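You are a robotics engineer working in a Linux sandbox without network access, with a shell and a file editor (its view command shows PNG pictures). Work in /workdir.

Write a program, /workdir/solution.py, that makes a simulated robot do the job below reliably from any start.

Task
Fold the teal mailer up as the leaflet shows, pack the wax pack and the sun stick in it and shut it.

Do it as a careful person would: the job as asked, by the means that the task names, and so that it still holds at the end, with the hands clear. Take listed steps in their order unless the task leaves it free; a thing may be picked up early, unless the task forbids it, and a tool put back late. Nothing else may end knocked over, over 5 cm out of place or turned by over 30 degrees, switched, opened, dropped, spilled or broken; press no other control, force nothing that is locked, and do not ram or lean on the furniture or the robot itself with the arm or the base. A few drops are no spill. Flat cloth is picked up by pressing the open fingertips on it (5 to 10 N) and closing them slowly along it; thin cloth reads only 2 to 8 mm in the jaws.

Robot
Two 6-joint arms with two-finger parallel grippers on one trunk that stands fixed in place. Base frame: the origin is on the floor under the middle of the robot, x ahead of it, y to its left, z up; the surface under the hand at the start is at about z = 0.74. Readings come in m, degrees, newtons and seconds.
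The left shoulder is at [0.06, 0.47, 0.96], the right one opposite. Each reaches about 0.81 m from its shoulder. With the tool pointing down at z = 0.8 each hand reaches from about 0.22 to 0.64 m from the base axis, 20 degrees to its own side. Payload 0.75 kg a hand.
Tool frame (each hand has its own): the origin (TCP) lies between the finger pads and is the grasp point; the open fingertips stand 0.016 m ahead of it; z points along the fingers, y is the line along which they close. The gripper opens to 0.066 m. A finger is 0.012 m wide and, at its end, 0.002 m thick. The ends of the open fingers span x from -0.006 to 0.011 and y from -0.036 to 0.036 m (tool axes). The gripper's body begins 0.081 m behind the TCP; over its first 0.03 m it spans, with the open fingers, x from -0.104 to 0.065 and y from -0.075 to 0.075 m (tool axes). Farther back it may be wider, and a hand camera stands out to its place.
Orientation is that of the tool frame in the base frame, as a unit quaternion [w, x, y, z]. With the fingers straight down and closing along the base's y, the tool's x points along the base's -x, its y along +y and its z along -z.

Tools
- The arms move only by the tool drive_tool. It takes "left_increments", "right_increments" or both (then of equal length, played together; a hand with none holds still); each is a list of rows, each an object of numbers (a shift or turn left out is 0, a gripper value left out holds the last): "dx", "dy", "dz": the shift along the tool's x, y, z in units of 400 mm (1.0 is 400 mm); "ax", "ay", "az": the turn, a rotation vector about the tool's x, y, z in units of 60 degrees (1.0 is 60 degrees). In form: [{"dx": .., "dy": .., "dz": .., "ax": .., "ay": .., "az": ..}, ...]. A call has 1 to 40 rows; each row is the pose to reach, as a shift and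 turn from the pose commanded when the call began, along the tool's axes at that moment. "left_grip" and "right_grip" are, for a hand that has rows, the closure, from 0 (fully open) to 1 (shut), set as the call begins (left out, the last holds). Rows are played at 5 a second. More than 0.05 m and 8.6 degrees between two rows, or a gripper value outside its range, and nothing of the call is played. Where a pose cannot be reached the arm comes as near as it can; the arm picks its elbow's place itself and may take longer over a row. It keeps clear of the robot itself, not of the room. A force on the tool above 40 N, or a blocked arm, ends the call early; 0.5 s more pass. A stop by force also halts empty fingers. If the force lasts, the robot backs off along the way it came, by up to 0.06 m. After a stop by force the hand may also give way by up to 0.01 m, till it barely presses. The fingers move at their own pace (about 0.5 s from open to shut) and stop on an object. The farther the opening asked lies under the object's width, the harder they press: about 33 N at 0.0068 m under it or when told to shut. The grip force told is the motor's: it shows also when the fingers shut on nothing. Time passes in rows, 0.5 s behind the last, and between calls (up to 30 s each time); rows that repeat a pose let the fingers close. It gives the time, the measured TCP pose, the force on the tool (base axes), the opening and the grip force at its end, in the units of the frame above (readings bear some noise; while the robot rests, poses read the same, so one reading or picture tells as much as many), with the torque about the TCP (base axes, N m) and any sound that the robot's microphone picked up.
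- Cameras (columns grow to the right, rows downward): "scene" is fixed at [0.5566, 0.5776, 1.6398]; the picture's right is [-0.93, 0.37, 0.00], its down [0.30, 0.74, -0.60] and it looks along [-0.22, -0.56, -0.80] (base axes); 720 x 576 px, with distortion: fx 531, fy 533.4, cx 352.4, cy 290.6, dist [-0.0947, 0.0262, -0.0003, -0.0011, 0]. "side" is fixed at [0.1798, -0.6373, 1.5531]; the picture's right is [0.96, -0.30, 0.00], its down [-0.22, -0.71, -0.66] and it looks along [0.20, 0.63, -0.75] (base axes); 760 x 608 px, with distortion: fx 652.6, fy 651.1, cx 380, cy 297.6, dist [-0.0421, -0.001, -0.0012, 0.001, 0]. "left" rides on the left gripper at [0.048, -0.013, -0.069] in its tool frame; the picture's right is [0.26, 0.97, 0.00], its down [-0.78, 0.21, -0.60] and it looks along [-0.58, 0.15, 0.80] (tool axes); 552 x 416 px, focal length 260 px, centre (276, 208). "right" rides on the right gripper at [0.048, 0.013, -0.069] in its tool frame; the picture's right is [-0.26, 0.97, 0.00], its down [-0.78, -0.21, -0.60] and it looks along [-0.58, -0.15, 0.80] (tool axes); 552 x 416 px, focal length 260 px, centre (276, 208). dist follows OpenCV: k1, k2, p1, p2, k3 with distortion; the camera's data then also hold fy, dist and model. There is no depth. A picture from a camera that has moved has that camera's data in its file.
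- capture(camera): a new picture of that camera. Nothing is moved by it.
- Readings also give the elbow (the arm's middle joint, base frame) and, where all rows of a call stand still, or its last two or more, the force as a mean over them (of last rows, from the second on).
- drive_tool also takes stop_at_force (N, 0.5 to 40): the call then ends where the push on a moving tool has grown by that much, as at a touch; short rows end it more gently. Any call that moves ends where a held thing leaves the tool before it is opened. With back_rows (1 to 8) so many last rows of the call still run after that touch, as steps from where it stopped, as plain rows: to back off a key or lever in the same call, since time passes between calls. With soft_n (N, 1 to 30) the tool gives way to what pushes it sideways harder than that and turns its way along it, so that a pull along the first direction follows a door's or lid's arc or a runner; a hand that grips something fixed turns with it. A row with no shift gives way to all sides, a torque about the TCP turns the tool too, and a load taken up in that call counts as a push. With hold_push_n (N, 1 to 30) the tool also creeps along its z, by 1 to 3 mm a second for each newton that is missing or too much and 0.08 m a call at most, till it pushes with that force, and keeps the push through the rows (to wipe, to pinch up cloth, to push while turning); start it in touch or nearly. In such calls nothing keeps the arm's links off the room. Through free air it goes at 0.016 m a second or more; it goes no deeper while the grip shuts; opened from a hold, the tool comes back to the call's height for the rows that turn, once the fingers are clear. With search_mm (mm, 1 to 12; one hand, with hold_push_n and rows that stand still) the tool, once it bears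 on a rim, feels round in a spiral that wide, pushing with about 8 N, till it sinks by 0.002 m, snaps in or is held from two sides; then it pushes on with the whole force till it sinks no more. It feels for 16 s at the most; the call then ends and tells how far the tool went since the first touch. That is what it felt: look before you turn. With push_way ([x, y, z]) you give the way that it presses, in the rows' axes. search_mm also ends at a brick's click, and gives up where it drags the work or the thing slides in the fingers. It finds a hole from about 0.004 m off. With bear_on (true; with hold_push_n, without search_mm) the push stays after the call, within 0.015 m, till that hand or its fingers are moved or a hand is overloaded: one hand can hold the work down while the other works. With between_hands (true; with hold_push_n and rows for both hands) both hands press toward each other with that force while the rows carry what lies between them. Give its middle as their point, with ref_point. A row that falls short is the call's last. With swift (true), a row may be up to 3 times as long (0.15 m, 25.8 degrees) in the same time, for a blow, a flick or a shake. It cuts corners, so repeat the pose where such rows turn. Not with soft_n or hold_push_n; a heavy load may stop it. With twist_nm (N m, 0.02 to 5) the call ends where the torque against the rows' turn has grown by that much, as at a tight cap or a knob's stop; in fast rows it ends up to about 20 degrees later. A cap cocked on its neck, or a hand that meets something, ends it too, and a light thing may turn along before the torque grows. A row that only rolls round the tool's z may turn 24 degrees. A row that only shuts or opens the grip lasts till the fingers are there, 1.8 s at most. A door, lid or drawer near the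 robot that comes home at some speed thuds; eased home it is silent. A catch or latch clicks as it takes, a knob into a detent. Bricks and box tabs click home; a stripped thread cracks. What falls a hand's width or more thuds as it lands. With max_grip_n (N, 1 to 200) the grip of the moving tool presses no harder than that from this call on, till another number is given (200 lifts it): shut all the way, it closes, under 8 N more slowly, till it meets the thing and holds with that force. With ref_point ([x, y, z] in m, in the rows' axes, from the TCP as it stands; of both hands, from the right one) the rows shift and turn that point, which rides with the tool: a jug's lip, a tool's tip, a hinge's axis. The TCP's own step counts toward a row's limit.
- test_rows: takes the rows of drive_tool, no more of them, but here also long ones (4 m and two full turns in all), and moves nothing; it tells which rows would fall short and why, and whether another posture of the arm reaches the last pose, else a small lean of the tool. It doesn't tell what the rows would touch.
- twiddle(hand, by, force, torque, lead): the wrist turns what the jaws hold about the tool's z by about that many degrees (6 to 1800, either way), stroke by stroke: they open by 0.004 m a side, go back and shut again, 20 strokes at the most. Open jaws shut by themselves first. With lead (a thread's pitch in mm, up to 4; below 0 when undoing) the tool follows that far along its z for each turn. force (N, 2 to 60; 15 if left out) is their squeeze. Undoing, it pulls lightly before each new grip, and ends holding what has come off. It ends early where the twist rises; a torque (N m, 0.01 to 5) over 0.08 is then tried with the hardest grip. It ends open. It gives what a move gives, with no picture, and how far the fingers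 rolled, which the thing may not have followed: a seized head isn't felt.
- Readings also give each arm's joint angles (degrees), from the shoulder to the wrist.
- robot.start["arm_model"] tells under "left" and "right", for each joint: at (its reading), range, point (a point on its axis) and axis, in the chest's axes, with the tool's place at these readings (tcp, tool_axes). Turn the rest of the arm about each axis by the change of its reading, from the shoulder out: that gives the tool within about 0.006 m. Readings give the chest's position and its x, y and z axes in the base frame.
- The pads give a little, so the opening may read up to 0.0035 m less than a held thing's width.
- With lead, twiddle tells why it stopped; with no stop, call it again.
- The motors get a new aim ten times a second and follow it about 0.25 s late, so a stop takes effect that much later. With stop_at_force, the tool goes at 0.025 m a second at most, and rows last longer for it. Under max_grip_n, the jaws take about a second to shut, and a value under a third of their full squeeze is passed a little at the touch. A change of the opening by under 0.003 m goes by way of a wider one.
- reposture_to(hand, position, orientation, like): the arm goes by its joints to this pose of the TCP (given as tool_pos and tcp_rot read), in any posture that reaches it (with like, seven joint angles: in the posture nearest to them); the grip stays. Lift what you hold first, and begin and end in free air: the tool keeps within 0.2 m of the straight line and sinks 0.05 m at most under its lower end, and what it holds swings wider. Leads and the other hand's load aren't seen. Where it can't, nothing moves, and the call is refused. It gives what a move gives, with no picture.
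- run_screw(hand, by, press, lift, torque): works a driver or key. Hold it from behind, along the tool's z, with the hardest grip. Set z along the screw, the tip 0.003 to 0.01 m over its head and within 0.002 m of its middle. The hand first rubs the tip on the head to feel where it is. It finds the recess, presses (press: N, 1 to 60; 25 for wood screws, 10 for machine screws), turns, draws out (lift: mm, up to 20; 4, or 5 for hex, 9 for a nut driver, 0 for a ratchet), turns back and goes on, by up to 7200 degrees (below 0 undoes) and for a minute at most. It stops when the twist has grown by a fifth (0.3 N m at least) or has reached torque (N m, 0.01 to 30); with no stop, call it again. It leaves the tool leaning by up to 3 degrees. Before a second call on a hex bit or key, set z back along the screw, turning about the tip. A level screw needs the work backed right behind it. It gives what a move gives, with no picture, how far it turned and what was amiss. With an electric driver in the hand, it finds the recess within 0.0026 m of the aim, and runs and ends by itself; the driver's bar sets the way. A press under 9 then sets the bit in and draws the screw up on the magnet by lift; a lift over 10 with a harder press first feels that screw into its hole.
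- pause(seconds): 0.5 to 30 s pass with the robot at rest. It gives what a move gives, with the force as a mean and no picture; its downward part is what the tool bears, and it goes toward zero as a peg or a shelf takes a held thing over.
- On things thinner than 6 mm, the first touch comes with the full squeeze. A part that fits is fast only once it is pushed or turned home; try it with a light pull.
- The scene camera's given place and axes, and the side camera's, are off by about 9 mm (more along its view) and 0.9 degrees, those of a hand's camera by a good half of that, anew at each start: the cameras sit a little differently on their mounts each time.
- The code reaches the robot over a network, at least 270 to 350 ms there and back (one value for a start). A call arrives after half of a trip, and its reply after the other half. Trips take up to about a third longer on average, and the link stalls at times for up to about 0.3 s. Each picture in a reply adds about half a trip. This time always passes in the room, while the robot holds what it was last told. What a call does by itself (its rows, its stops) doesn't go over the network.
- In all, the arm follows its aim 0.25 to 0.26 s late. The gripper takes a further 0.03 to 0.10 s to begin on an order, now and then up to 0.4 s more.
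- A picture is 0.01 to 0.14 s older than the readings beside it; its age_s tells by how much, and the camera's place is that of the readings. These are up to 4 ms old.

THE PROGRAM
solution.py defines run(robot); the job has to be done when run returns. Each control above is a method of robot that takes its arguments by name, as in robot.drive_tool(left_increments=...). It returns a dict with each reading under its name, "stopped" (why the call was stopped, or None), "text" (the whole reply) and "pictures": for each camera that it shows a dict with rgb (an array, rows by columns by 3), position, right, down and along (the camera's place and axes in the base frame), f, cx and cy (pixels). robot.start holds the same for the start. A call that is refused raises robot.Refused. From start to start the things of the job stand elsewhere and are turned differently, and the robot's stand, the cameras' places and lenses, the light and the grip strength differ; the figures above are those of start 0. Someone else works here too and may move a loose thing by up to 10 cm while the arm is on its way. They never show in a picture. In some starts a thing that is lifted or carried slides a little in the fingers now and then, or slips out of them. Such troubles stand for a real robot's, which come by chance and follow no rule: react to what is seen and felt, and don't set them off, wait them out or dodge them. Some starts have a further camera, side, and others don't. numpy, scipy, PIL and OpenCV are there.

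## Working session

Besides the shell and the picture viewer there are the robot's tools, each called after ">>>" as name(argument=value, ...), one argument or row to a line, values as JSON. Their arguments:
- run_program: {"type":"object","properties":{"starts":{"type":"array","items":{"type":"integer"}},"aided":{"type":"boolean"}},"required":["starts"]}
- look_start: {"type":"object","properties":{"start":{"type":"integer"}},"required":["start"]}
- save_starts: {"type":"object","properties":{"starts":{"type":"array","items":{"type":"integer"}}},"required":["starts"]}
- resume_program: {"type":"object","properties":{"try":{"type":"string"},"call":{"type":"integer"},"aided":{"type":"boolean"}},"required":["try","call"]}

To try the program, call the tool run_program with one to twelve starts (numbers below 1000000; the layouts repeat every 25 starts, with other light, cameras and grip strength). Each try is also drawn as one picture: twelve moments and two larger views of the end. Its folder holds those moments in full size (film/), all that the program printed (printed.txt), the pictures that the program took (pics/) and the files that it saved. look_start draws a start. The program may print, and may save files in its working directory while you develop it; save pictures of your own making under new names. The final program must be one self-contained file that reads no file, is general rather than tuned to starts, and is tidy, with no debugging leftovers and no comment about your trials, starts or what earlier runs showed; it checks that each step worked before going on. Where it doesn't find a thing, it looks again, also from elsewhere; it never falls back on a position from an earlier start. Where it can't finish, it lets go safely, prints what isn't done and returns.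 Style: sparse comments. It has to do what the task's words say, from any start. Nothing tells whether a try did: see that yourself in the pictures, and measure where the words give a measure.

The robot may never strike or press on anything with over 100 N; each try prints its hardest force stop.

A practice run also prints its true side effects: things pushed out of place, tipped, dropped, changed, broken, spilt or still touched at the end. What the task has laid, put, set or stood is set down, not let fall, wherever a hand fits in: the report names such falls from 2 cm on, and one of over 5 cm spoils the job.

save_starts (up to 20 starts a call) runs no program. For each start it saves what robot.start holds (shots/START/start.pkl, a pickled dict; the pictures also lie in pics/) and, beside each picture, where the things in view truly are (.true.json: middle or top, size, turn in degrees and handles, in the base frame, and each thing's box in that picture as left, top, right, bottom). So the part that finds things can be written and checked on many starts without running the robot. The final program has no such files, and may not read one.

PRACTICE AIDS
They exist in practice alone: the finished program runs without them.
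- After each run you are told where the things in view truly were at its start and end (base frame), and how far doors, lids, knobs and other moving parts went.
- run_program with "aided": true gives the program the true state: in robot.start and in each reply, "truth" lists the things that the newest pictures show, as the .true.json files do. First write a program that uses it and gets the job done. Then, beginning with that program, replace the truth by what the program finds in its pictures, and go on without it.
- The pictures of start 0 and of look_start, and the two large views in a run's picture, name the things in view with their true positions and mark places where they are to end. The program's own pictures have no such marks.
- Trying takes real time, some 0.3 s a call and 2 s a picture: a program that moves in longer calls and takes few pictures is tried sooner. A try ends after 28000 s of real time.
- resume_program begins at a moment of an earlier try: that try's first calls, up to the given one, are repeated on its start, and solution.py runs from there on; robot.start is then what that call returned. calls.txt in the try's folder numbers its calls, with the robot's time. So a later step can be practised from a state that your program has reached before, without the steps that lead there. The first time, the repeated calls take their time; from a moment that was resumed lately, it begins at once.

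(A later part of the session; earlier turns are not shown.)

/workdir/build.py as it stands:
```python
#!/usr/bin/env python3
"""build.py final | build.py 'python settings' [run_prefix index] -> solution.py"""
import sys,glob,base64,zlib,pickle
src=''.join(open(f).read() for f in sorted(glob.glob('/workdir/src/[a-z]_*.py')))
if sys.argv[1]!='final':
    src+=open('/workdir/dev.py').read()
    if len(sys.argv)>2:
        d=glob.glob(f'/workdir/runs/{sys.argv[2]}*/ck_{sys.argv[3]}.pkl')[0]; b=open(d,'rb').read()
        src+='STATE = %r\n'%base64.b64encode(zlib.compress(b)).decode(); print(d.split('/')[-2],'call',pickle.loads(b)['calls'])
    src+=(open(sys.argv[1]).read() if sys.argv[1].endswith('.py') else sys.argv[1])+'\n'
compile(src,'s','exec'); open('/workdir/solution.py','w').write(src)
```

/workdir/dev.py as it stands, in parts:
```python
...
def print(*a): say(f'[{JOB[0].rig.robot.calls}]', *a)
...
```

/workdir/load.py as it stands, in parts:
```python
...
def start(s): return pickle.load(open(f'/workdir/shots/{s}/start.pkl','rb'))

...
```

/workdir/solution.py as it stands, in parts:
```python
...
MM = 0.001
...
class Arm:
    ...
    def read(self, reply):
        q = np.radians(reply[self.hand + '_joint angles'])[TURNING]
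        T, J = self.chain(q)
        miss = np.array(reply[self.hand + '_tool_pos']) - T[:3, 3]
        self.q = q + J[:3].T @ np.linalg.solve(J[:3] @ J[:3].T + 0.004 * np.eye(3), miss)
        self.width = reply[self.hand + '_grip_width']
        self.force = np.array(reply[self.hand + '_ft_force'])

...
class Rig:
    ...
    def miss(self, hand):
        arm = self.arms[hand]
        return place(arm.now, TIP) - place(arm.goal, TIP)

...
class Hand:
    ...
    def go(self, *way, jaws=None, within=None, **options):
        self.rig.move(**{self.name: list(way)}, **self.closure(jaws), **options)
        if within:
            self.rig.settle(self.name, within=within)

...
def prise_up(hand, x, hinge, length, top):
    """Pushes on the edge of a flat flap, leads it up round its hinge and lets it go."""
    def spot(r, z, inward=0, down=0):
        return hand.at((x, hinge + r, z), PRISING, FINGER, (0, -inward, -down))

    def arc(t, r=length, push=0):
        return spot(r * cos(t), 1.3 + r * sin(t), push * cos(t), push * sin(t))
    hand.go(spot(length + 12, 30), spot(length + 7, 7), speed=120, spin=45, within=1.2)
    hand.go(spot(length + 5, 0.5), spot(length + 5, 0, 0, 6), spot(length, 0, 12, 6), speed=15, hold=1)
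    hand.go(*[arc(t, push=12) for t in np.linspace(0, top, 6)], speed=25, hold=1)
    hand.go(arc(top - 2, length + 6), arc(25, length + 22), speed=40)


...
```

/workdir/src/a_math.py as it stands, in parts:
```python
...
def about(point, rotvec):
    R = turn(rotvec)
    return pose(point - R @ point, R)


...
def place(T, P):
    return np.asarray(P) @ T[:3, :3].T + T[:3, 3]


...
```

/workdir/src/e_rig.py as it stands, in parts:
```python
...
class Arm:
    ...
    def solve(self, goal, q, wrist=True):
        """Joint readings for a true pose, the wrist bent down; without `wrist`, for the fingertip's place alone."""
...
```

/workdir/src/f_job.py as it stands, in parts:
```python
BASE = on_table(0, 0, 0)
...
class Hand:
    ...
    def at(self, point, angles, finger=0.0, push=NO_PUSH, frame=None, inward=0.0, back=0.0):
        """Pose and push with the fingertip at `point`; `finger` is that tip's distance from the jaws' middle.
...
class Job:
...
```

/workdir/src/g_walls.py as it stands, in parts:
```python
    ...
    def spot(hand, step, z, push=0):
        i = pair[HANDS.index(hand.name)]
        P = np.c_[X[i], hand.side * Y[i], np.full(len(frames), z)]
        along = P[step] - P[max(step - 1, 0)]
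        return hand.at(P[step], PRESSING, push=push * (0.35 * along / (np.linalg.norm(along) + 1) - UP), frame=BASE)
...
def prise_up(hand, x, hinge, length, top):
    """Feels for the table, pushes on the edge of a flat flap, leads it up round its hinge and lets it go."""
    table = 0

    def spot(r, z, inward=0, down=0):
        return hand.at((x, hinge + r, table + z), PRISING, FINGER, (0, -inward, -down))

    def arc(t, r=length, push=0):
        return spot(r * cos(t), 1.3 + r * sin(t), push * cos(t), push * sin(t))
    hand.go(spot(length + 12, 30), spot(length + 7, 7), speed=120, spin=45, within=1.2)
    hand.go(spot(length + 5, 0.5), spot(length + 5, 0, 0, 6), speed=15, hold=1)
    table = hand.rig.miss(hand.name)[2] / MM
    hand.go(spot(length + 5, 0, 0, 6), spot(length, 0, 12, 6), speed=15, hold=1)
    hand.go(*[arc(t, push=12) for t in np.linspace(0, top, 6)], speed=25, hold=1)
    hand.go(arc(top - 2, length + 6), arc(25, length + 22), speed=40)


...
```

```bash
cd /workdir && cat src/c_sight.py src/e_rig.py
```

```text
class Picture:
    def __init__(self, camera, data):
        self.camera = camera
        self.rgb = cv2.GaussianBlur(data['rgb'].astype(np.float32), (0, 0), 0.7)
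        self.focal = np.array([data['f'], data.get('fy', data['f'])])
        self.centre = np.array([data['cx'], data['cy']])
        self.dist = data.get('dist')
        u, _, v = np.linalg.svd(np.column_stack([data['right'], data['down'], data['along']]))
        self.told = pose(data['position'], u @ v)
        self.pose = self.told
        self.joints = None
        self.wood = None

    def project(self, P, C=None):
        C = self.pose if C is None else C
        q = (P - C[:3, 3]) @ C[:3, :3]
        xy = np.clip(q[..., :2] / np.maximum(q[..., 2:], 1e-4), -50, 50)
        if self.dist is not None:
            k1, k2, p1, p2, k3 = self.dist
            x, y = np.moveaxis(np.clip(xy, -1.5, 1.5), -1, 0)
            r2 = x * x + y * y
            k = 1 + r2 * (k1 + r2 * (k2 + r2 * k3))
            xy = np.stack([x * k + 2 * p1 * x * y + p2 * (r2 + 2 * x * x),
                           y * k + 2 * p2 * x * y + p1 * (r2 + 2 * y * y)], -1)
        return xy * self.focal + self.centre

    def sample(self, uv, layer=None):
        uv = uv.astype(np.float32)
        return cv2.remap(self.rgb if layer is None else layer, uv[..., 0], uv[..., 1], cv2.INTER_LINEAR, borderValue=0)

    def top_view(self, x, y, z=TABLE):
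        X, Y = np.meshgrid(x, y)
        return self.sample(self.project(np.stack([X, Y, np.full_like(X, z)], -1)))

    def normals(self, P, along, outward, C=None):
        """Pixels of points on edges, and the unit normals there that point outward."""
        uv = self.project(P, C)
        t = self.project(P + MM * along, C) - uv
        n = np.c_[t[:, 1], -t[:, 0]] / (np.linalg.norm(t, axis=1, keepdims=True) + 1e-9)
        return uv, n * np.sign(np.sum(n * (self.project(P + MM * outward, C) - uv), 1))[:, None]

    def edges(self, uv, n, reach, level, inside, outside):
        """Along each normal, the nearest place where `level` falls from an inside to an outside colour."""
        k = 6
        s = np.arange(-reach - 4, reach + 4.1, 0.5)
        rgb = self.sample(uv[:, None] + n[:, None] * s[None, :, None])
        d = level(rgb)
        high, low = d[:, :-2 * k], d[:, 2 * k:]
        e = d[:, k:-k] - (high + low) / 2
        good = inside(rgb[:, :-2 * k]) & outside(rgb[:, 2 * k:])
        good &= d[:, k - 2:-k - 2] - d[:, k + 2:-k + 2] > 0.35 * (high - low)
        at = s[k:-k - 1] + 0.5 * e[:, :-1] / np.maximum(e[:, :-1] - e[:, 1:], 1e-6)
        cost = np.where(good[:, :-1] & (e[:, :-1] > 0) & (e[:, 1:] <= 0), np.abs(at), 1e3)
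        i, j = np.arange(len(uv)), cost.argmin(1)
        return uv + n * at[i, j, None], cost[i, j] <= reach


def greenness(rgb):
    return rgb[..., 1] - rgb[..., 0]


def is_teal(rgb):
    r, g, b = np.moveaxis(rgb, -1, 0)
    return (g - r > 0.13 * (g + r) + 1) & (b < 1.25 * g)


def is_warm(rgb):
    r, g, b = np.moveaxis(rgb, -1, 0)
    return (r - g > 0.03 * (g + r)) & (r > 55) & (r > 1.15 * b)


def tint(rgb):
    """Redness, blueness and brightness on a logarithmic scale."""
    r, g, b = np.log(np.moveaxis(rgb, -1, 0) + 4)
    return np.stack([r - g, b - g, g], -1)


def wood_tint(picture):
    view = picture.top_view(np.arange(0.3, 0.56, 4 * MM), np.arange(-0.45, 0.45, 4 * MM))
    return np.median(tint(view[is_warm(view)]), 0)


def colours(rgb, wood):
    """Masks of the colours that matter, told from the table's wood as this camera sees it."""
    red, blue, light = np.moveaxis(tint(rgb) - wood, -1, 0)
    lit = light > -1.0
    masks = {'orange': lit & (red > 0.14) & (blue < -0.18),
             'white': (light > -0.55) & (blue > 0.16) & (red > -0.45),
             'blue': lit & (blue > 0.42) & (red < -0.45),
             'wood': lit & (np.abs(red) < 0.14) & (np.abs(blue) < 0.15)}
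    masks['teal'] = is_teal(rgb) & ~masks['blue']
    return {name: mask.astype(np.float32) for name, mask in masks.items()}


def near_pale_lines(picture, tolerance):
    """How near each pixel lies to a thin pale line on teal, as the card's cut edges show from above."""
    disc = cv2.getStructuringElement(cv2.MORPH_ELLIPSE, (15, 15) if picture.camera in HANDS else (5, 5))
    ground = cv2.morphologyEx(picture.rgb, cv2.MORPH_OPEN, disc)
    line = is_teal(ground) & (picture.rgb[..., 0] - ground[..., 0] > 0.18 * (ground[..., 1] + 10))
    return np.exp(-(cv2.distanceTransform(np.uint8(~line), cv2.DIST_L2, 3) / tolerance) ** 2)


def soft(residual, scale):
    return np.sign(residual) * scale * np.sqrt(np.log1p((residual / scale) ** 2))


def find_blank(pictures, near=None):
    """Rough pose of the flat blank, by matching its shape in top views of the table."""
    cell = 4 * MM
    x, y = np.arange(-0.15, 0.95, cell), np.arange(-0.65, 0.65, cell)
    votes = np.zeros((len(y), len(x)), np.float32)
    for picture in pictures:
        view = picture.top_view(x, y)
        votes += is_teal(view).astype(np.float32) - is_warm(view)
    grid = np.arange(-70, 71) * cell
    shape = np.float32(flat_mask(grid, grid) > 0)
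    shape = 1.6 * shape - 0.6 * cv2.dilate(shape, np.ones((13, 13)))
    best = (-np.inf, None)
    for yaw in np.arange(-180, 180, 3.0) if near is None else near + np.arange(-15, 16, 1.5):
        turned = cv2.warpAffine(shape, cv2.getRotationMatrix2D((70, 70), -yaw, 1), shape.shape)
        _, score, _, (col, row) = cv2.minMaxLoc(cv2.matchTemplate(votes, turned, cv2.TM_CCORR))
        if score > best[0]:
            best = (score, on_table(x[col + 70], y[row + 70], yaw))
    return best[1], best[0] / np.sum(shape > 0)


def view_of_blank(picture, blank, reaches=(24, 14, 8, 4, 3)):
    """The camera's pose in the flat blank's frame, its weight matrix and the number of edge points."""
    P, N = RIM_POINT[RIM_FREE], RIM_NORMAL[RIM_FREE]
    start, v = inv(blank) @ picture.pose, np.zeros(6)
    P = P + np.outer(np.sum(N * (start[:3, 3] - P), 1) < 0, UP) * 0.7 * MM
    for reach in reaches:
        uv, n = picture.normals(P, np.cross(UP, N), N, start @ nudge(v))
        seen, ok = picture.edges(uv, n, reach, greenness, is_teal, is_warm)

        def misfit(v):
            r = np.sum((picture.project(P[ok], start @ nudge(v)) - seen[ok]) * n[ok], 1)
            return np.r_[0.5 * soft(r, max(0.7, reach / 5)), v[:3] / 0.02, v[3:] / 0.08]
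        fit = least_squares(misfit, v, x_scale=0.01, max_nfev=12)
        v = fit.x
    spread = inv(fit.jac.T @ fit.jac) + np.diag([0.3 * MM] * 3 + [0.001] * 3) ** 2
    return start @ nudge(v), np.linalg.cholesky(inv(spread)).T, int(np.sum(np.abs(fit.fun[:-6]) < 0.45))


def finger_edges(width):
    """Points, directions and outward sides of the fingertips' silhouette, in the tool frame."""
    a, b = np.array([8.84, 0.16, 17.0]) * MM, np.array([-1.37, 0.0, 17.0]) * MM
    back, inner = np.array([0.18, 0.48, -1]), np.array([-0.35, 0.09, -1])
    rows = [(a + t * back, back, [1, 0.5, 0.5]) for t in np.linspace(0.003, 0.028, 12)]
    rows += [(b + t * inner, inner, [-1, -0.5, 0.3]) for t in np.linspace(0.003, 0.04, 12)]
    rows += [(a + t * (b - a), unit(b - a), [0, -0.5, 1]) for t in np.linspace(0.25, 0.75, 6)]
    P, along, outward = (np.array(column, float) for column in zip(*rows))
    return [np.vstack([A, A * [1, -1, 1]]) for A in (P + [0, width / 2, 0], along, outward)]


def camera_on_hand(picture, mount, width):
    """The hand camera's true pose in the tool frame, from the open fingertips that it sees."""
    P, along, outward = finger_edges(width)
    v = np.zeros(6)
    for reach in (45, 35, 25, 15, 10, 6, 4, 3):
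        uv, n = picture.normals(P, along, outward, mount @ nudge(v))
        seen, ok = picture.edges(uv, n, reach, lambda c: -c[..., 1],
                                 lambda c: c[..., 1] < 55, lambda c: c[..., 1] > 65)

        def misfit(v):
            r = np.sum((picture.project(P[ok], mount @ nudge(v)) - seen[ok]) * n[ok], 1)
            return np.r_[0.7 * soft(r, max(1, reach / 4)), v[:3] / [0.003, 0.003, 0.007], v[3:] / 0.005]
        fit = least_squares(misfit, v, x_scale=0.01, max_nfev=12)
        v = fit.x
    return v if np.sum(np.abs(fit.fun[:-6]) < 0.5) >= 0.75 * len(P) else None


TIP = np.array([3.7, 0.0, 17.0]) * MM
FULL_WIDTH = 0.066
PLAY = np.radians([0.35, 0.65, 0.46, 0.18, 0.13, 0.3])
STIFFNESS = np.array([85, 260, 260, 55, 80, 30])
TURNING = [0, 1, 3, 4, 5, 6]


def read_pose(reply, hand):
    w, x, y, z = reply[hand + '_tcp_rot']
    return pose(reply[hand + '_tool_pos'], Rotation.from_quat([x, y, z, w]).as_matrix())


class Arm:
    """Kinematics of one arm as it is read, and the errors between that and the truth."""
    # Joint zeros, the arm's footing, the camera on the hand.
    SPREAD = np.r_[0.02, 0.01, 0.01, 0.05, 0.05, 0.05, 0.008, 0.005, 0.002, [0.006] * 3, [0.004] * 3, [0.006] * 3]

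    def __init__(self, start, hand):
        model = start['arm_model'][hand]
        chest = pose(start['chest position'], np.array(start['chest axes']).T)
        self.hand = hand
        self.zero = np.radians(model['at'])[TURNING]
        self.range = np.radians(model['range'])[TURNING]
        self.points = place(chest, np.array(model['point'])[TURNING])
        self.axes = np.array([chest[:3, :3] @ unit(model['axis'][j]) for j in TURNING])
        self.home = chest @ pose(model['tcp'], turn(turn_of(np.array(model['tool_axes']).T)))
        self.mount = inv(read_pose(start, hand)) @ Picture(hand, start['pictures'][hand]).told
        self.errors = np.zeros(18)
        self.mount_errors = []
        self.read(start)
        self.told = read_pose(start, hand)
        self.aimed = self.q.copy()
        self.lead = np.zeros(6)
        self.push = NO_PUSH

    def chain(self, q):
        T, points, axes = np.eye(4), [], []
        for point, axis, angle in zip(self.points, self.axes, q - self.zero):
            points.append(place(T, point))
            axes.append(T[:3, :3] @ axis)
            T = T @ about(point, axis * angle)
        T = T @ self.home
        return T, np.vstack([np.cross(axes, place(T, TIP) - points).T, 0.2 * np.transpose(axes)])

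    def footing(self, errors):
        return shifted(about(self.points[1], errors[9:12]), errors[6:9])

    def truly(self, q, errors=None):
        errors = self.errors if errors is None else errors
        return self.footing(errors) @ self.chain(q + errors[:6])[0]

    def camera(self, q, errors=None):
        errors = self.errors if errors is None else errors
        return self.truly(q, errors) @ self.mount @ nudge(errors[12:])

    def solve(self, goal, q, wrist=True):
        """Joint readings for a true pose, the wrist bent down; without `wrist`, for the fingertip's place alone."""
        goal, q = inv(self.footing(self.errors)) @ goal, q + self.errors[:6]
        n = 6 if wrist else 3
        for _ in range(60):
            T, J = self.chain(q)
            miss = np.r_[place(goal, TIP) - place(T, TIP), 0.2 * turn_of(goal[:3, :3] @ T[:3, :3].T)][:n]
            if np.linalg.norm(miss) < 3e-5:
                break
            dq = np.linalg.solve(J[:n, :n].T @ J[:n, :n] + 2e-5 * np.eye(n), J[:n, :n].T @ miss)
            q[:n] += dq / max(1, np.abs(dq).max() / 0.3)
        if wrist and q[4] < 0:
            q[3:] = q[3] + np.pi, -q[4], q[5] + np.pi
        q = np.radians(wrap(np.degrees(q - self.errors[:6])))
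        if np.linalg.norm(miss) > 2 * MM or np.any(np.abs(q - self.range.mean(1)) > np.ptp(self.range, axis=1) / 2):
            raise Trouble(f'the {self.hand} hand cannot reach {np.round(goal[:3, 3], 3)}')
        return q

    def strain(self, q, push):
        """How far the soft joints must be led for the fingertip to exert this force."""
        return self.chain(q)[1][:3].T @ push / STIFFNESS

    def rows(self, path):
        twists = [twist(inv(self.told) @ self.chain(q)[0]) for q in path]
        return [dict(zip(('dx', 'dy', 'dz', 'ax', 'ay', 'az'), map(float, np.r_[v[:3] / 0.4, np.degrees(v[3:]) / 60])))
                for v in twists]

    def read(self, reply):
        q = np.radians(reply[self.hand + '_joint angles'])[TURNING]
        T, J = self.chain(q)
        miss = np.array(reply[self.hand + '_tool_pos']) - T[:3, 3]
        self.q = q + J[:3].T @ np.linalg.solve(J[:3] @ J[:3].T + 0.004 * np.eye(3), miss)
        self.width = reply[self.hand + '_grip_width']
        self.force = np.array(reply[self.hand + '_ft_force'])

    @property
    def now(self):
        return self.truly(self.q)

    @property
    def command(self):
        return self.aimed + self.lead + self.strain(self.aimed, self.push)

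    @property
    def goal(self):
        return self.truly(self.aimed)


class Rig:
    """Moves the arms in true coordinates and takes pictures with true camera poses."""

    def __init__(self, robot):
        self.robot = robot
        self.arms = {hand: Arm(robot.start, hand) for hand in HANDS}
        self.fixed = {name: np.zeros(6) for name in ('scene', 'side') if name in robot.start['pictures']}
        self.woods = {name: wood_tint(Picture(name, data)) for name, data in robot.start['pictures'].items()}
        self.views = []
        self.blanks = []
        self.clicks = 0
        self.carrying = False

    def drive(self, paths, **options):
        """Plays joint paths; goes on where a pinched flap has only slid out of the fingers."""
        paths = self.subdivided(paths)
        while length := len(next(iter(paths.values()))):
            for hand, path in paths.items():
                options[hand + '_increments'] = self.arms[hand].rows(path[:40])
            try:
                reply = self.robot.drive_tool(**options)
            except self.robot.Refused as refusal:
                self.halt(paths, None)
                raise Trouble(f'a move was refused: {refusal}')
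            self.clicks += 'click' in str(reply.get('heard'))
            for hand, arm in self.arms.items():
                arm.read(reply)
                if reply['stopped']:
                    arm.told = read_pose(reply, hand)
                elif hand in paths:
                    arm.told = arm.chain(paths[hand][:40][-1])[0]
            if reply['stopped'] and ('left the tool' not in reply['stopped'] or self.carrying):
                self.halt(HANDS, reply)
                raise Trouble(f'a move was stopped: {reply["stopped"]}')
            if short := [hand for hand in paths if f'{hand} hand out of reach' in reply['text']]:
                self.halt(short, reply)
                raise Trouble(f'the {short[0]} hand fell short')
            done = min(length, 40)
            if reply['stopped']:
                away = sum(np.abs(np.array(path[:40]) - self.arms[hand].q).sum(1) for hand, path in paths.items())
                done = min(int(away.argmin()) + 1, length - 1)
                paths = {hand: paths.get(hand, [arm.command] * length) for hand, arm in self.arms.items()}
            paths = self.subdivided({hand: path[done:] for hand, path in paths.items()})

    def subdivided(self, paths):
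        fine = {hand: [] for hand in paths}
        last = {hand: (self.arms[hand].told, self.arms[hand].q) for hand in paths}
        for row in zip(*paths.values()):
            poses = {hand: (self.arms[hand].chain(q)[0], q) for hand, q in zip(paths, row)}
            count = int(max(np.max(np.divide(gap(last[hand][0], poses[hand][0]), (0.042, 7.6))) for hand in paths)) + 1
            for hand, q in zip(paths, row):
                fine[hand] += list(np.linspace(last[hand][1], q, count + 1)[1:])
            last = poses
        return fine

    def halt(self, hands, reply):
        for hand in hands:
            arm = self.arms[hand]
            arm.told = read_pose(reply, hand) if reply else arm.told
            arm.aimed, arm.lead, arm.push = arm.q.copy(), np.zeros(6), NO_PUSH

    def move(self, left=None, right=None, speed=100, spin=30, hold=0, swing=False, **options):
        """Takes the tools through lists of true poses, in step, at `speed` mm/s and `spin` degrees/s.

        Each pose comes paired with the force that the fingertip is to exert there.
        Only with `swing` may a wrist go the long way round.
        """
        ways = {}
        for (hand, arm), way in zip(self.arms.items(), (left, right)):
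            if way is not None:
                ways[hand] = [(arm.goal, arm.push, arm.aimed)]
                for T, push in way if isinstance(way, list) else [way]:
                    last, _, before = ways[hand][-1]
                    q = arm.solve(T, before)
                    if not swing and np.degrees(np.abs(q - before)[3:].max()) > 1.5 * gap(last, T)[1] + 60:
                        raise Trouble(f'the {hand} wrist is at its limit')
                    ways[hand].append((T, push, q))
        legs = max(map(len, ways.values())) - 1
        ways = {hand: way + way[-1:] * (legs + 1 - len(way)) for hand, way in ways.items()}

        def rows(a, b):
            shift, angle = gap(a[0], b[0])
            joint = np.degrees(np.abs(b[2] - a[2]).max())
            times = shift / MM / speed, angle / spin, joint / spin / 1.2, np.linalg.norm(a[1] - b[1]) / 25, 0.1
            return int(np.ceil(5 * max(times) - 0.01))
        counts = [max(rows(*way[i:i + 2]) for way in ways.values()) for i in range(legs)]
        plans = {}
        for hand, way in ways.items():
            arm = self.arms[hand]
            q, lead, path = arm.aimed, arm.lead, []
            strained = q + arm.strain(q, arm.push)
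            for (A, first, a), (B, second, b), count in zip(way, way[1:], counts):
                for t in np.arange(1, count + 1) / count:
                    push = first + t * (second - first)
                    q = arm.solve(between(A, B, t), a + t * (b - a), wrist=False)
                    step = q + arm.strain(q, push) - strained
                    strained, lead = strained + step, np.clip(lead + 6 * step, -PLAY, PLAY)
                    path.append(strained + lead)
            plans[hand] = q, lead, push, path + path[-1:] * hold
        for hand, plan in plans.items():
            self.arms[hand].aimed, self.arms[hand].lead, self.arms[hand].push = plan[:3]
        self.drive({hand: plan[3] for hand, plan in plans.items()}, **options)

    def miss(self, hand):
        arm = self.arms[hand]
        return place(arm.now, TIP) - place(arm.goal, TIP)

    def settle(self, *hands, within=1.2, tries=4):
        """In free air, corrects what friction has left of the last move."""
        for _ in range(tries):
            paths = {}
            for hand in hands:
                arm = self.arms[hand]
                if np.linalg.norm(self.miss(hand)) > within * MM:
                    J = arm.chain(arm.q)[1][:3, :3]
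                    short = np.r_[np.linalg.solve(J.T @ J + 0.002 * np.eye(3), J.T @ -self.miss(hand)), 0, 0, 0]
                    lag = arm.aimed + arm.lead - arm.q
                    slack = np.where(np.abs(short) > 0.0012, np.maximum(0.85 * PLAY - lag * np.sign(short), 0), 0)
                    arm.lead = np.clip(arm.lead + 0.8 * short + slack * np.sign(short), -2.5 * PLAY, 2.5 * PLAY)
                    paths[hand] = [arm.aimed + arm.lead]
            if not paths:
                return
            self.drive(paths)

    def look(self, camera):
        picture = Picture(camera, self.robot.capture(camera=camera)['pictures'][camera])
        picture.wood = self.woods[camera]
        if camera in self.arms:
            picture.joints = self.arms[camera].q.copy()
        return self.posed(picture)

    def posed(self, picture):
        if picture.camera in self.arms:
            picture.pose = self.arms[picture.camera].camera(picture.joints)
        else:
            picture.pose = picture.told @ nudge(self.fixed[picture.camera])
        return picture

    def calibrate(self):
        """Fits the arms' and cameras' errors, and the blank's places, to all views of the flat blank."""
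        names = list(self.arms) + list(self.fixed)
        parts = [arm.errors for arm in self.arms.values()] + list(self.fixed.values()) + self.blanks
        cuts = np.cumsum([len(part) for part in parts])[:-1]

        def misfit(v):
            split = np.split(v, cuts)
            errors, blanks = dict(zip(names, split)), split[len(names):]
            out = []
            for picture, lying, seen, weight in self.views:
                e = errors[picture.camera]
                if picture.camera in self.arms:
                    C = self.arms[picture.camera].camera(picture.joints, e)
                else:
                    C = picture.told @ nudge(e)
                out.append(soft(weight @ twist(inv(on_table(*blanks[lying]) @ seen) @ C), 3))
            for hand, arm in self.arms.items():
                out.append(errors[hand] / Arm.SPREAD)
                if arm.mount_errors:
                    out.append((errors[hand][12:] - np.median(arm.mount_errors, 0)) / np.repeat([0.4 * MM, 0.004], 3))
            out += [errors[name] / [0.006, 0.006, 0.012, 0.012, 0.012, 0.012] for name in self.fixed]
            return np.concatenate(out)
        scale = np.r_[np.full(cuts[len(names) - 1], 0.01), [0.01, 0.01, 1] * len(self.blanks)]
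        fit = least_squares(misfit, np.concatenate(parts), x_scale=scale, max_nfev=15, ftol=1e-3)
        split = np.split(fit.x, cuts)
        for name, errors in zip(names, split):
            if name in self.arms:
                self.arms[name].errors = errors
            else:
                self.fixed[name] = errors
        self.blanks = split[len(names):]
        return np.linalg.norm(fit.fun[:6 * len(self.views)].reshape(-1, 6), axis=1)
```

```bash
cd /workdir && python3 - <<'E'
import re
s=open('src/g_walls.py').read()
s=s.replace('''    """Feels for the table, pushes on the edge of a flat flap, leads it up round its hinge and lets it go."""
    table = 0

''','''    """Pushes on the edge of a flat flap, leads it up round its hinge and lets it go."""
''').replace('(x, hinge + r, table + z)','(x, hinge + r, z)').replace('''    hand.go(spot(length + 5, 0.5), spot(length + 5, 0, 0, 6), speed=15, hold=1)
    table = hand.rig.miss(hand.name)[2] / MM
    hand.go(spot(length + 5, 0, 0, 6), spot(length, 0, 12, 6), speed=15, hold=1)
''','''    hand.go(spot(length + 5, 0.5), spot(length + 5, 0, 0, 6), spot(length, 0, 12, 6), speed=15, hold=1)
''')
open('src/g_walls.py','w').write(s)
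E
./build.py final; diff solution.py old/final_a.py; cp old/final_a.py solution.py; ls shots | tr '\n' ' '; ls runs | tail -30 | tr '\n' ' '; cat load.py; cat smoke.py | head -60; cat tmp/pr.py
```

```text
1556c1556
<     if np.abs(hand.arm.width - item.size[1:]).min() > 5 * MM:
---
>     if abs(hand.arm.width - item.size[1]) > 5 * MM:
1618c1618
<     release(job, hand, hand.arm.width / MM + 5.5)
---
>     release(job, hand, item.size[1] / MM + 4)
0 1 10 11 12 13 14 15 16 17 18 19 2 20 21 22 23 24 3 4 5 6 7 8 9 066_start105 066_start107 066_start108 066_start110 066_start111 066_start113 066_start114 066_start115 066_start116 067_start101 068_start101 069_start101 070_start200 070_start203 070_start206 070_start209 070_start212 070_start218 070_start219 070_start220 070_start221 070_start222 070_start223 070_start224 071_start108 071_start117 071_start206 071_start209 071_start219 071_start224 import glob,pickle,json,time
exec(''.join(open(f).read() for f in sorted(glob.glob('/workdir/src/[a-y]_*.py'))))
np.set_printoptions(precision=1,suppress=True,linewidth=180)
def start(s): return pickle.load(open(f'/workdir/shots/{s}/start.pkl','rb'))

def truth(i):
    T={}
    for f in glob.glob(f'/workdir/shots/{i}/pics/*.true.json'):
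        d=json.load(open(f)); d=d if isinstance(d,list) else d['things']
        for t in d: T[t['name']]=t
    return T
#!/usr/bin/env python3
import os,sys,pickle,json,glob,runpy,numpy as np
st=pickle.load(open('/workdir/shots/6/start.pkl','rb')); os.chdir('/workdir/tmp')
T=json.load(open(glob.glob('/workdir/shots/6/pics/*side.true.json')[0])); T=T if isinstance(T,list) else T['things']
ns=runpy.run_path('/workdir/solution.py'); g=ns['run'].__globals__
class R:
    start=st; Refused=KeyError; n=0
    def capture(s,camera): return {**st,'truth':T}
    def drive_tool(s,**k):
        s.n+=1; json.dumps(k)
        if s.n>int(sys.argv[1] if len(sys.argv)>1 else 60): print('smoke ok'); os._exit(0)
        return {**st,'stopped':None,'text':''}
    pause=drive_tool
ns['run'](R())
import re,sys,glob
for d in sorted(glob.glob(f'/workdir/runs/{sys.argv[1]}*')):
    L=open(d+'/full.txt').read().split('\n'); print(d.split('/')[-1]); cur=[]
    for l in L:
        if l.startswith('== ') and l.split()[1] in '3478': print(' stage',l.split()[1])
        m=re.search(r'prise_up:\d+ (.) tip \[.*?\] miss \[(.*?)\] f \[(.*?)\]',l)
        if m: cur.append((m[1],[float(x) for x in m[2].split()],[float(x) for x in m[3].split()]))
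        elif cur and '|' in l:
            print('  ',cur[0][0],' | '.join(f'{c[1][1]:.1f},{c[1][2]:.1f} f{c[2][1]:.0f},{c[2][2]:.0f}' for c in cur[1:4]),'->',re.sub(r'.*?:\d+','',l.split('|')[0]).strip(), l.split('|| err')[-1][:12]); cur=[]
```

>>> save_starts(
  starts=[206,219,209,108,117,224],
)

```text
shots/206: start.pkl, pics/000_scene.true.json, pics/000_right.true.json, pics/000_left.true.json, pics/000_side.true.json
shots/219: start.pkl, pics/000_scene.true.json, pics/000_right.true.json, pics/000_left.true.json, pics/000_side.true.json
shots/209: start.pkl, pics/000_scene.true.json, pics/000_right.true.json, pics/000_left.true.json, pics/000_side.true.json
shots/108: start.pkl, pics/000_scene.true.json, pics/000_right.true.json, pics/000_left.true.json, pics/000_side.true.json
shots/117: start.pkl, pics/000_scene.true.json, pics/000_right.true.json, pics/000_left.true.json, pics/000_side.true.json
shots/224: start.pkl, pics/000_scene.true.json, pics/000_right.true.json, pics/000_left.true.json, pics/000_side.true.json
```

```bash
cd /workdir && cat > tmp/sb.py <<'E'
exec(open('/workdir/load.py').read())
def links(arm,q):
    T, points = np.eye(4), []
    for point, axis, angle in zip(arm.points, arm.axes, q - arm.zero):
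        points.append(place(T, point)); T = T @ about(point, axis * angle)
    return np.array(points+[(T@arm.home)[:3,3]])
P=np.mgrid[280:620:20,-200:201:20,740:741].reshape(3,-1).T*MM
def hidden(arm,q,eye):
    L=links(arm,q); B=np.concatenate([np.linspace(a,b,8) for a,b in zip(L,L[1:])])
    d=P-eye; d/=np.linalg.norm(d,axis=1)[:,None]
    return np.mean(np.linalg.norm(np.cross((B-eye)[:,None],d),axis=2).min(0)<0.06)
C=[(270,430,230),(370,250,300),(420,440,130),(330,560,180),(480,480,230),(250,250,200),(260,560,130)]
class R: pass
for s in list(range(25))+[206,219,209,108,117,224]:
    r=R(); r.start=start(s); job=Job(r); eye=np.array(r.start['pictures']['scene']['position'])
    hand=job.left if eye[1]>0 else job.right
    if s==0: print(links(hand.arm,hand.arm.q)*1000)
    out=[]
    for c in C:
        try: out.append(hidden(hand.arm,hand.arm.solve(hand.at(c,(0,0,0),frame=BASE)[0],hand.arm.q),eye))
        except Trouble: out.append(np.nan)
    print(s,eye*1000,np.array(out)*100,round(100*hidden(hand.arm,hand.arm.q,eye)), list(r.start['pictures']))
E
python3 tmp/sb.py
```

```text
[[  59.8  470.   912.1]
 [  59.8  470.   960.1]
 [ 126.4  423.4 1254.9]
 [ 290.3  308.7 1256.6]
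 [ 372.3  251.4 1257.5]
 [ 370.2  252.7 1152.8]
 [ 368.5  253.9 1057.8]]
0 [ 556.6  577.6 1639.8] [ 0.  16.2  0.   0.   0.   0.   0. ] 14 ['scene', 'right', 'left', 'side']
1 [ 149.4  999.9 1575.5] [60.8 17.1 76.8 84.3 49.6 23.8 25.2] 0 ['scene', 'right', 'left', 'side']
2 [ 184.8 -673.  1342.2] [ 92.4  19.   87.1 100.   69.2  31.9  22.1] 5 ['scene', 'right', 'left', 'side']
3 [ 205.6  505.6 1531.9] [ 2.2 93.   0.   0.   0.  37.8  0. ] 6 ['scene', 'right', 'left', 'side']
4 [ 118.2 -722.4 1396.5] [ 92.7  17.4  81.8 100.   76.5  40.3  50.7] 27 ['scene', 'right', 'left', 'side']
5 [ 124.4 -733.1 1376.8] [89.6 13.2 71.4 99.7 61.3 38.1 63. ] 0 ['scene', 'right', 'left', 'side']
6 [ 164.7  845.3 1799.6] [26.9 58.8 33.1  2.2 41.7 29.7  0. ] 25 ['scene', 'right', 'left', 'side']
7 [ 354.7  757.  1834.5] [ 2.5 47.3  5.9  0.  12.6  5.3  0. ] 4 ['scene', 'right', 'left', 'side']
8 [  27.2  689.8 1666.5] [37.8 81.  35.3  7.3 30.  61.1  0.8] 4 ['scene', 'right', 'left', 'side']
9 [ 246.8 1048.1 1554.4] [37.  11.2 79.6 67.2 45.9 13.4 13.7] 26 ['scene', 'right', 'left', 'side']
10 [ 283.1 -692.1 1429.5] [ 42.   32.2  81.2  10.4 100.   15.1   0. ] 2 ['scene', 'right', 'left', 'side']
11 [ 215.   640.5 1386.7] [ 90.2  30.8  99.7  31.7 100.   29.7   0. ] 0 ['scene', 'right', 'left', 'side']
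12 [ 140.8  745.9 1342.2] [84.6  9.2 50.4 96.1 29.4 33.3 80.4] 0 ['scene', 'right', 'left', 'side']
13 [ 255.5 -626.3 1462.7] [38.7 49.9 44.   0.  64.7 23.   0. ] 22 ['scene', 'right', 'left', 'side']
14 [ 172.7 -730.3 1345.5] [ 87.4  13.7  66.1 100.   36.7  29.7  50.4] 0 ['scene', 'right', 'left', 'side']
15 [ 214.1 -638.8 1484.9] [49.6 54.3 49.3  1.4 63.3 31.7  0. ] 46 ['scene', 'right', 'left', 'side']
16 [ 375.  -635.7 1535.7] [ 0.8 44.3 12.9  0.  28.9  1.7  0. ] 0 ['scene', 'right', 'left', 'side']
17 [  56.  -973.7 1680.2] [81.5 32.5 85.2 66.1 79.8 36.1 21.6] 11 ['scene', 'right', 'left', 'side']
18 [ 747.   475.9 1477.4] [0. 0. 0. 0. 0. 0. 0.] 0 ['scene', 'right', 'left', 'side']
19 [ 259.8 -559.7 1608.6] [ 3.6 80.1  0.   0.   0.  20.2  0. ] 65 ['scene', 'right', 'left', 'side']
20 [ 137.5  723.4 1334.4] [86.6 10.1 53.5 97.8 39.2 35.9 83.5] 1 ['scene', 'right', 'left', 'side']
21 [  612.9 -1051.1  1413.6] [ 0.   0.  36.1  0.  60.5  0.   0. ] 0 ['scene', 'right', 'left', 'side']
22 [ 119.  -866.6 1717.3] [48.5 51.5 59.7 16.5 68.3 34.7  1.7] 21 ['scene', 'right', 'left', 'side']
23 [ 783.7  484.6 1578.5] [0. 0. 0. 0. 0. 0. 0.] 0 ['scene', 'right', 'left', 'side']
24 [  174.8 -1055.5  1577.4] [51.8 13.2 74.2 83.2 40.9 19.9 25.2] 5 ['scene', 'right', 'left', 'side']
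206 [  -9.   897.2 1674.3] [89.1 52.9 92.2 68.3 85.2 47.9 28.3] 32 ['scene', 'right', 'left', 'side']
219 [ 170.6 -694.5 1448.7] [ 92.4  31.7  98.   42.9 100.   34.5   3.1] 44 ['scene', 'right', 'left', 'side']
209 [ 246.   767.8 1329.5] [ 52.9   8.4  71.4 100.    8.7  16.5  24.4] 0 ['scene', 'right', 'left', 'side']
108 [  86.9  737.2 1667.6] [44.5 70.6 44.   7.6 44.3 47.6  0.3] 3 ['scene', 'right', 'left', 'side']
117 [ 273.8 -533.2 1672.7] [ 0.  82.4  0.   0.   0.  13.4  0. ] 34 ['scene', 'right', 'left', 'side']
224 [  96.8 -455.5 1653.2] [ 0.  45.7  0.   0.   0.  35.6  0. ] 12 ['scene', 'right', 'left', 'side']
```

```bash
cd /workdir && cat >> tmp/sb.py <<'E'
print()
import itertools
C=list(itertools.product((270,350,430),(260,380,500),(180,330)))
for s in list(range(25))+[206,219,209,108,117,224]:
    r=R(); r.start=start(s); job=Job(r); line=[]
    eyes=[np.array(r.start['pictures'][c]['position']) for c in ('scene','side')]
    for hand in job.hands.values():
        out=[]
        for c in C:
            try:
                q=hand.arm.solve(hand.at(c,(0,0,0),frame=BASE)[0],hand.arm.q); h=[hidden(hand.arm,q,e) for e in eyes]; out.append((sum(h),c,np.array(h)*100))
            except Trouble: pass
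        line.append((len(out),)+min(out,key=lambda o:o[0])[1:])
    print(s,line)
E
python3 tmp/sb.py | tail -31
```

```text
0 [(18, (270, 260, 180), array([0., 0.])), (18, (270, 500, 180), array([0. , 0.6]))]
1 [(18, (430, 260, 330), array([6.4, 9. ])), (18, (270, 260, 180), array([0., 0.]))]
2 [(18, (270, 260, 180), array([0., 0.])), (18, (430, 260, 330), array([0.3, 8.1]))]
3 [(18, (270, 500, 180), array([0., 0.])), (18, (270, 500, 180), array([0. , 0.3]))]
4 [(18, (270, 260, 180), array([0., 0.])), (18, (350, 260, 330), array([12.6,  0. ]))]
5 [(18, (270, 260, 180), array([0., 0.])), (18, (430, 380, 330), array([5.6, 0. ]))]
6 [(18, (270, 500, 180), array([4.5, 0. ])), (18, (270, 260, 180), array([0., 0.]))]
7 [(18, (270, 500, 180), array([0., 0.])), (18, (270, 500, 180), array([0. , 6.4]))]
8 [(18, (270, 500, 180), array([ 4.5, 14.6])), (18, (270, 260, 180), array([0., 0.]))]
9 [(18, (270, 260, 330), array([3.4, 0. ])), (18, (270, 380, 180), array([0., 0.]))]
10 [(18, (270, 260, 180), array([0., 0.])), (18, (270, 500, 180), array([11.8,  0. ]))]
11 [(18, (430, 260, 330), array([12.3,  0. ])), (18, (270, 260, 180), array([0., 0.]))]
12 [(18, (270, 260, 330), array([5. , 0.3])), (18, (270, 260, 180), array([0., 0.]))]
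13 [(18, (270, 260, 180), array([0., 0.])), (18, (270, 500, 180), array([1.7, 0. ]))]
14 [(18, (270, 260, 330), array([0., 0.])), (18, (430, 260, 330), array([0., 0.]))]
15 [(18, (270, 260, 180), array([0., 0.])), (18, (270, 500, 180), array([3.4, 0. ]))]
16 [(18, (270, 500, 180), array([0., 0.])), (18, (270, 500, 180), array([0., 0.]))]
17 [(18, (350, 500, 180), array([0., 0.])), (18, (270, 260, 330), array([22.7,  0. ]))]
18 [(18, (270, 260, 180), array([0., 0.])), (18, (270, 380, 180), array([0., 0.]))]
19 [(18, (270, 260, 180), array([0., 0.])), (18, (270, 500, 180), array([0., 0.]))]
20 [(18, (430, 380, 330), array([0.6, 6.2])), (18, (270, 260, 180), array([0., 0.]))]
21 [(18, (430, 500, 180), array([ 0. , 23.2])), (18, (270, 260, 180), array([0., 0.]))]
22 [(18, (270, 260, 180), array([0., 0.])), (18, (270, 500, 180), array([16.5,  0. ]))]
23 [(18, (270, 500, 180), array([0., 0.])), (18, (270, 260, 180), array([0., 0.]))]
24 [(18, (270, 380, 180), array([0., 0.])), (18, (430, 260, 330), array([4.8, 0. ]))]
206 [(18, (270, 260, 330), array([38.1,  0. ])), (18, (270, 500, 180), array([0., 0.]))]
219 [(18, (270, 500, 180), array([0. , 3.4])), (18, (430, 260, 330), array([24.6,  0. ]))]
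209 [(18, (430, 260, 330), array([0.3, 0. ])), (18, (270, 260, 180), array([0., 0.]))]
108 [(18, (270, 500, 180), array([7., 0.])), (18, (270, 500, 180), array([0., 0.]))]
117 [(18, (270, 260, 180), array([0., 0.])), (18, (270, 500, 180), array([0., 0.]))]
224 [(18, (270, 260, 180), array([0., 0.])), (18, (270, 380, 180), array([0., 0.]))]
```

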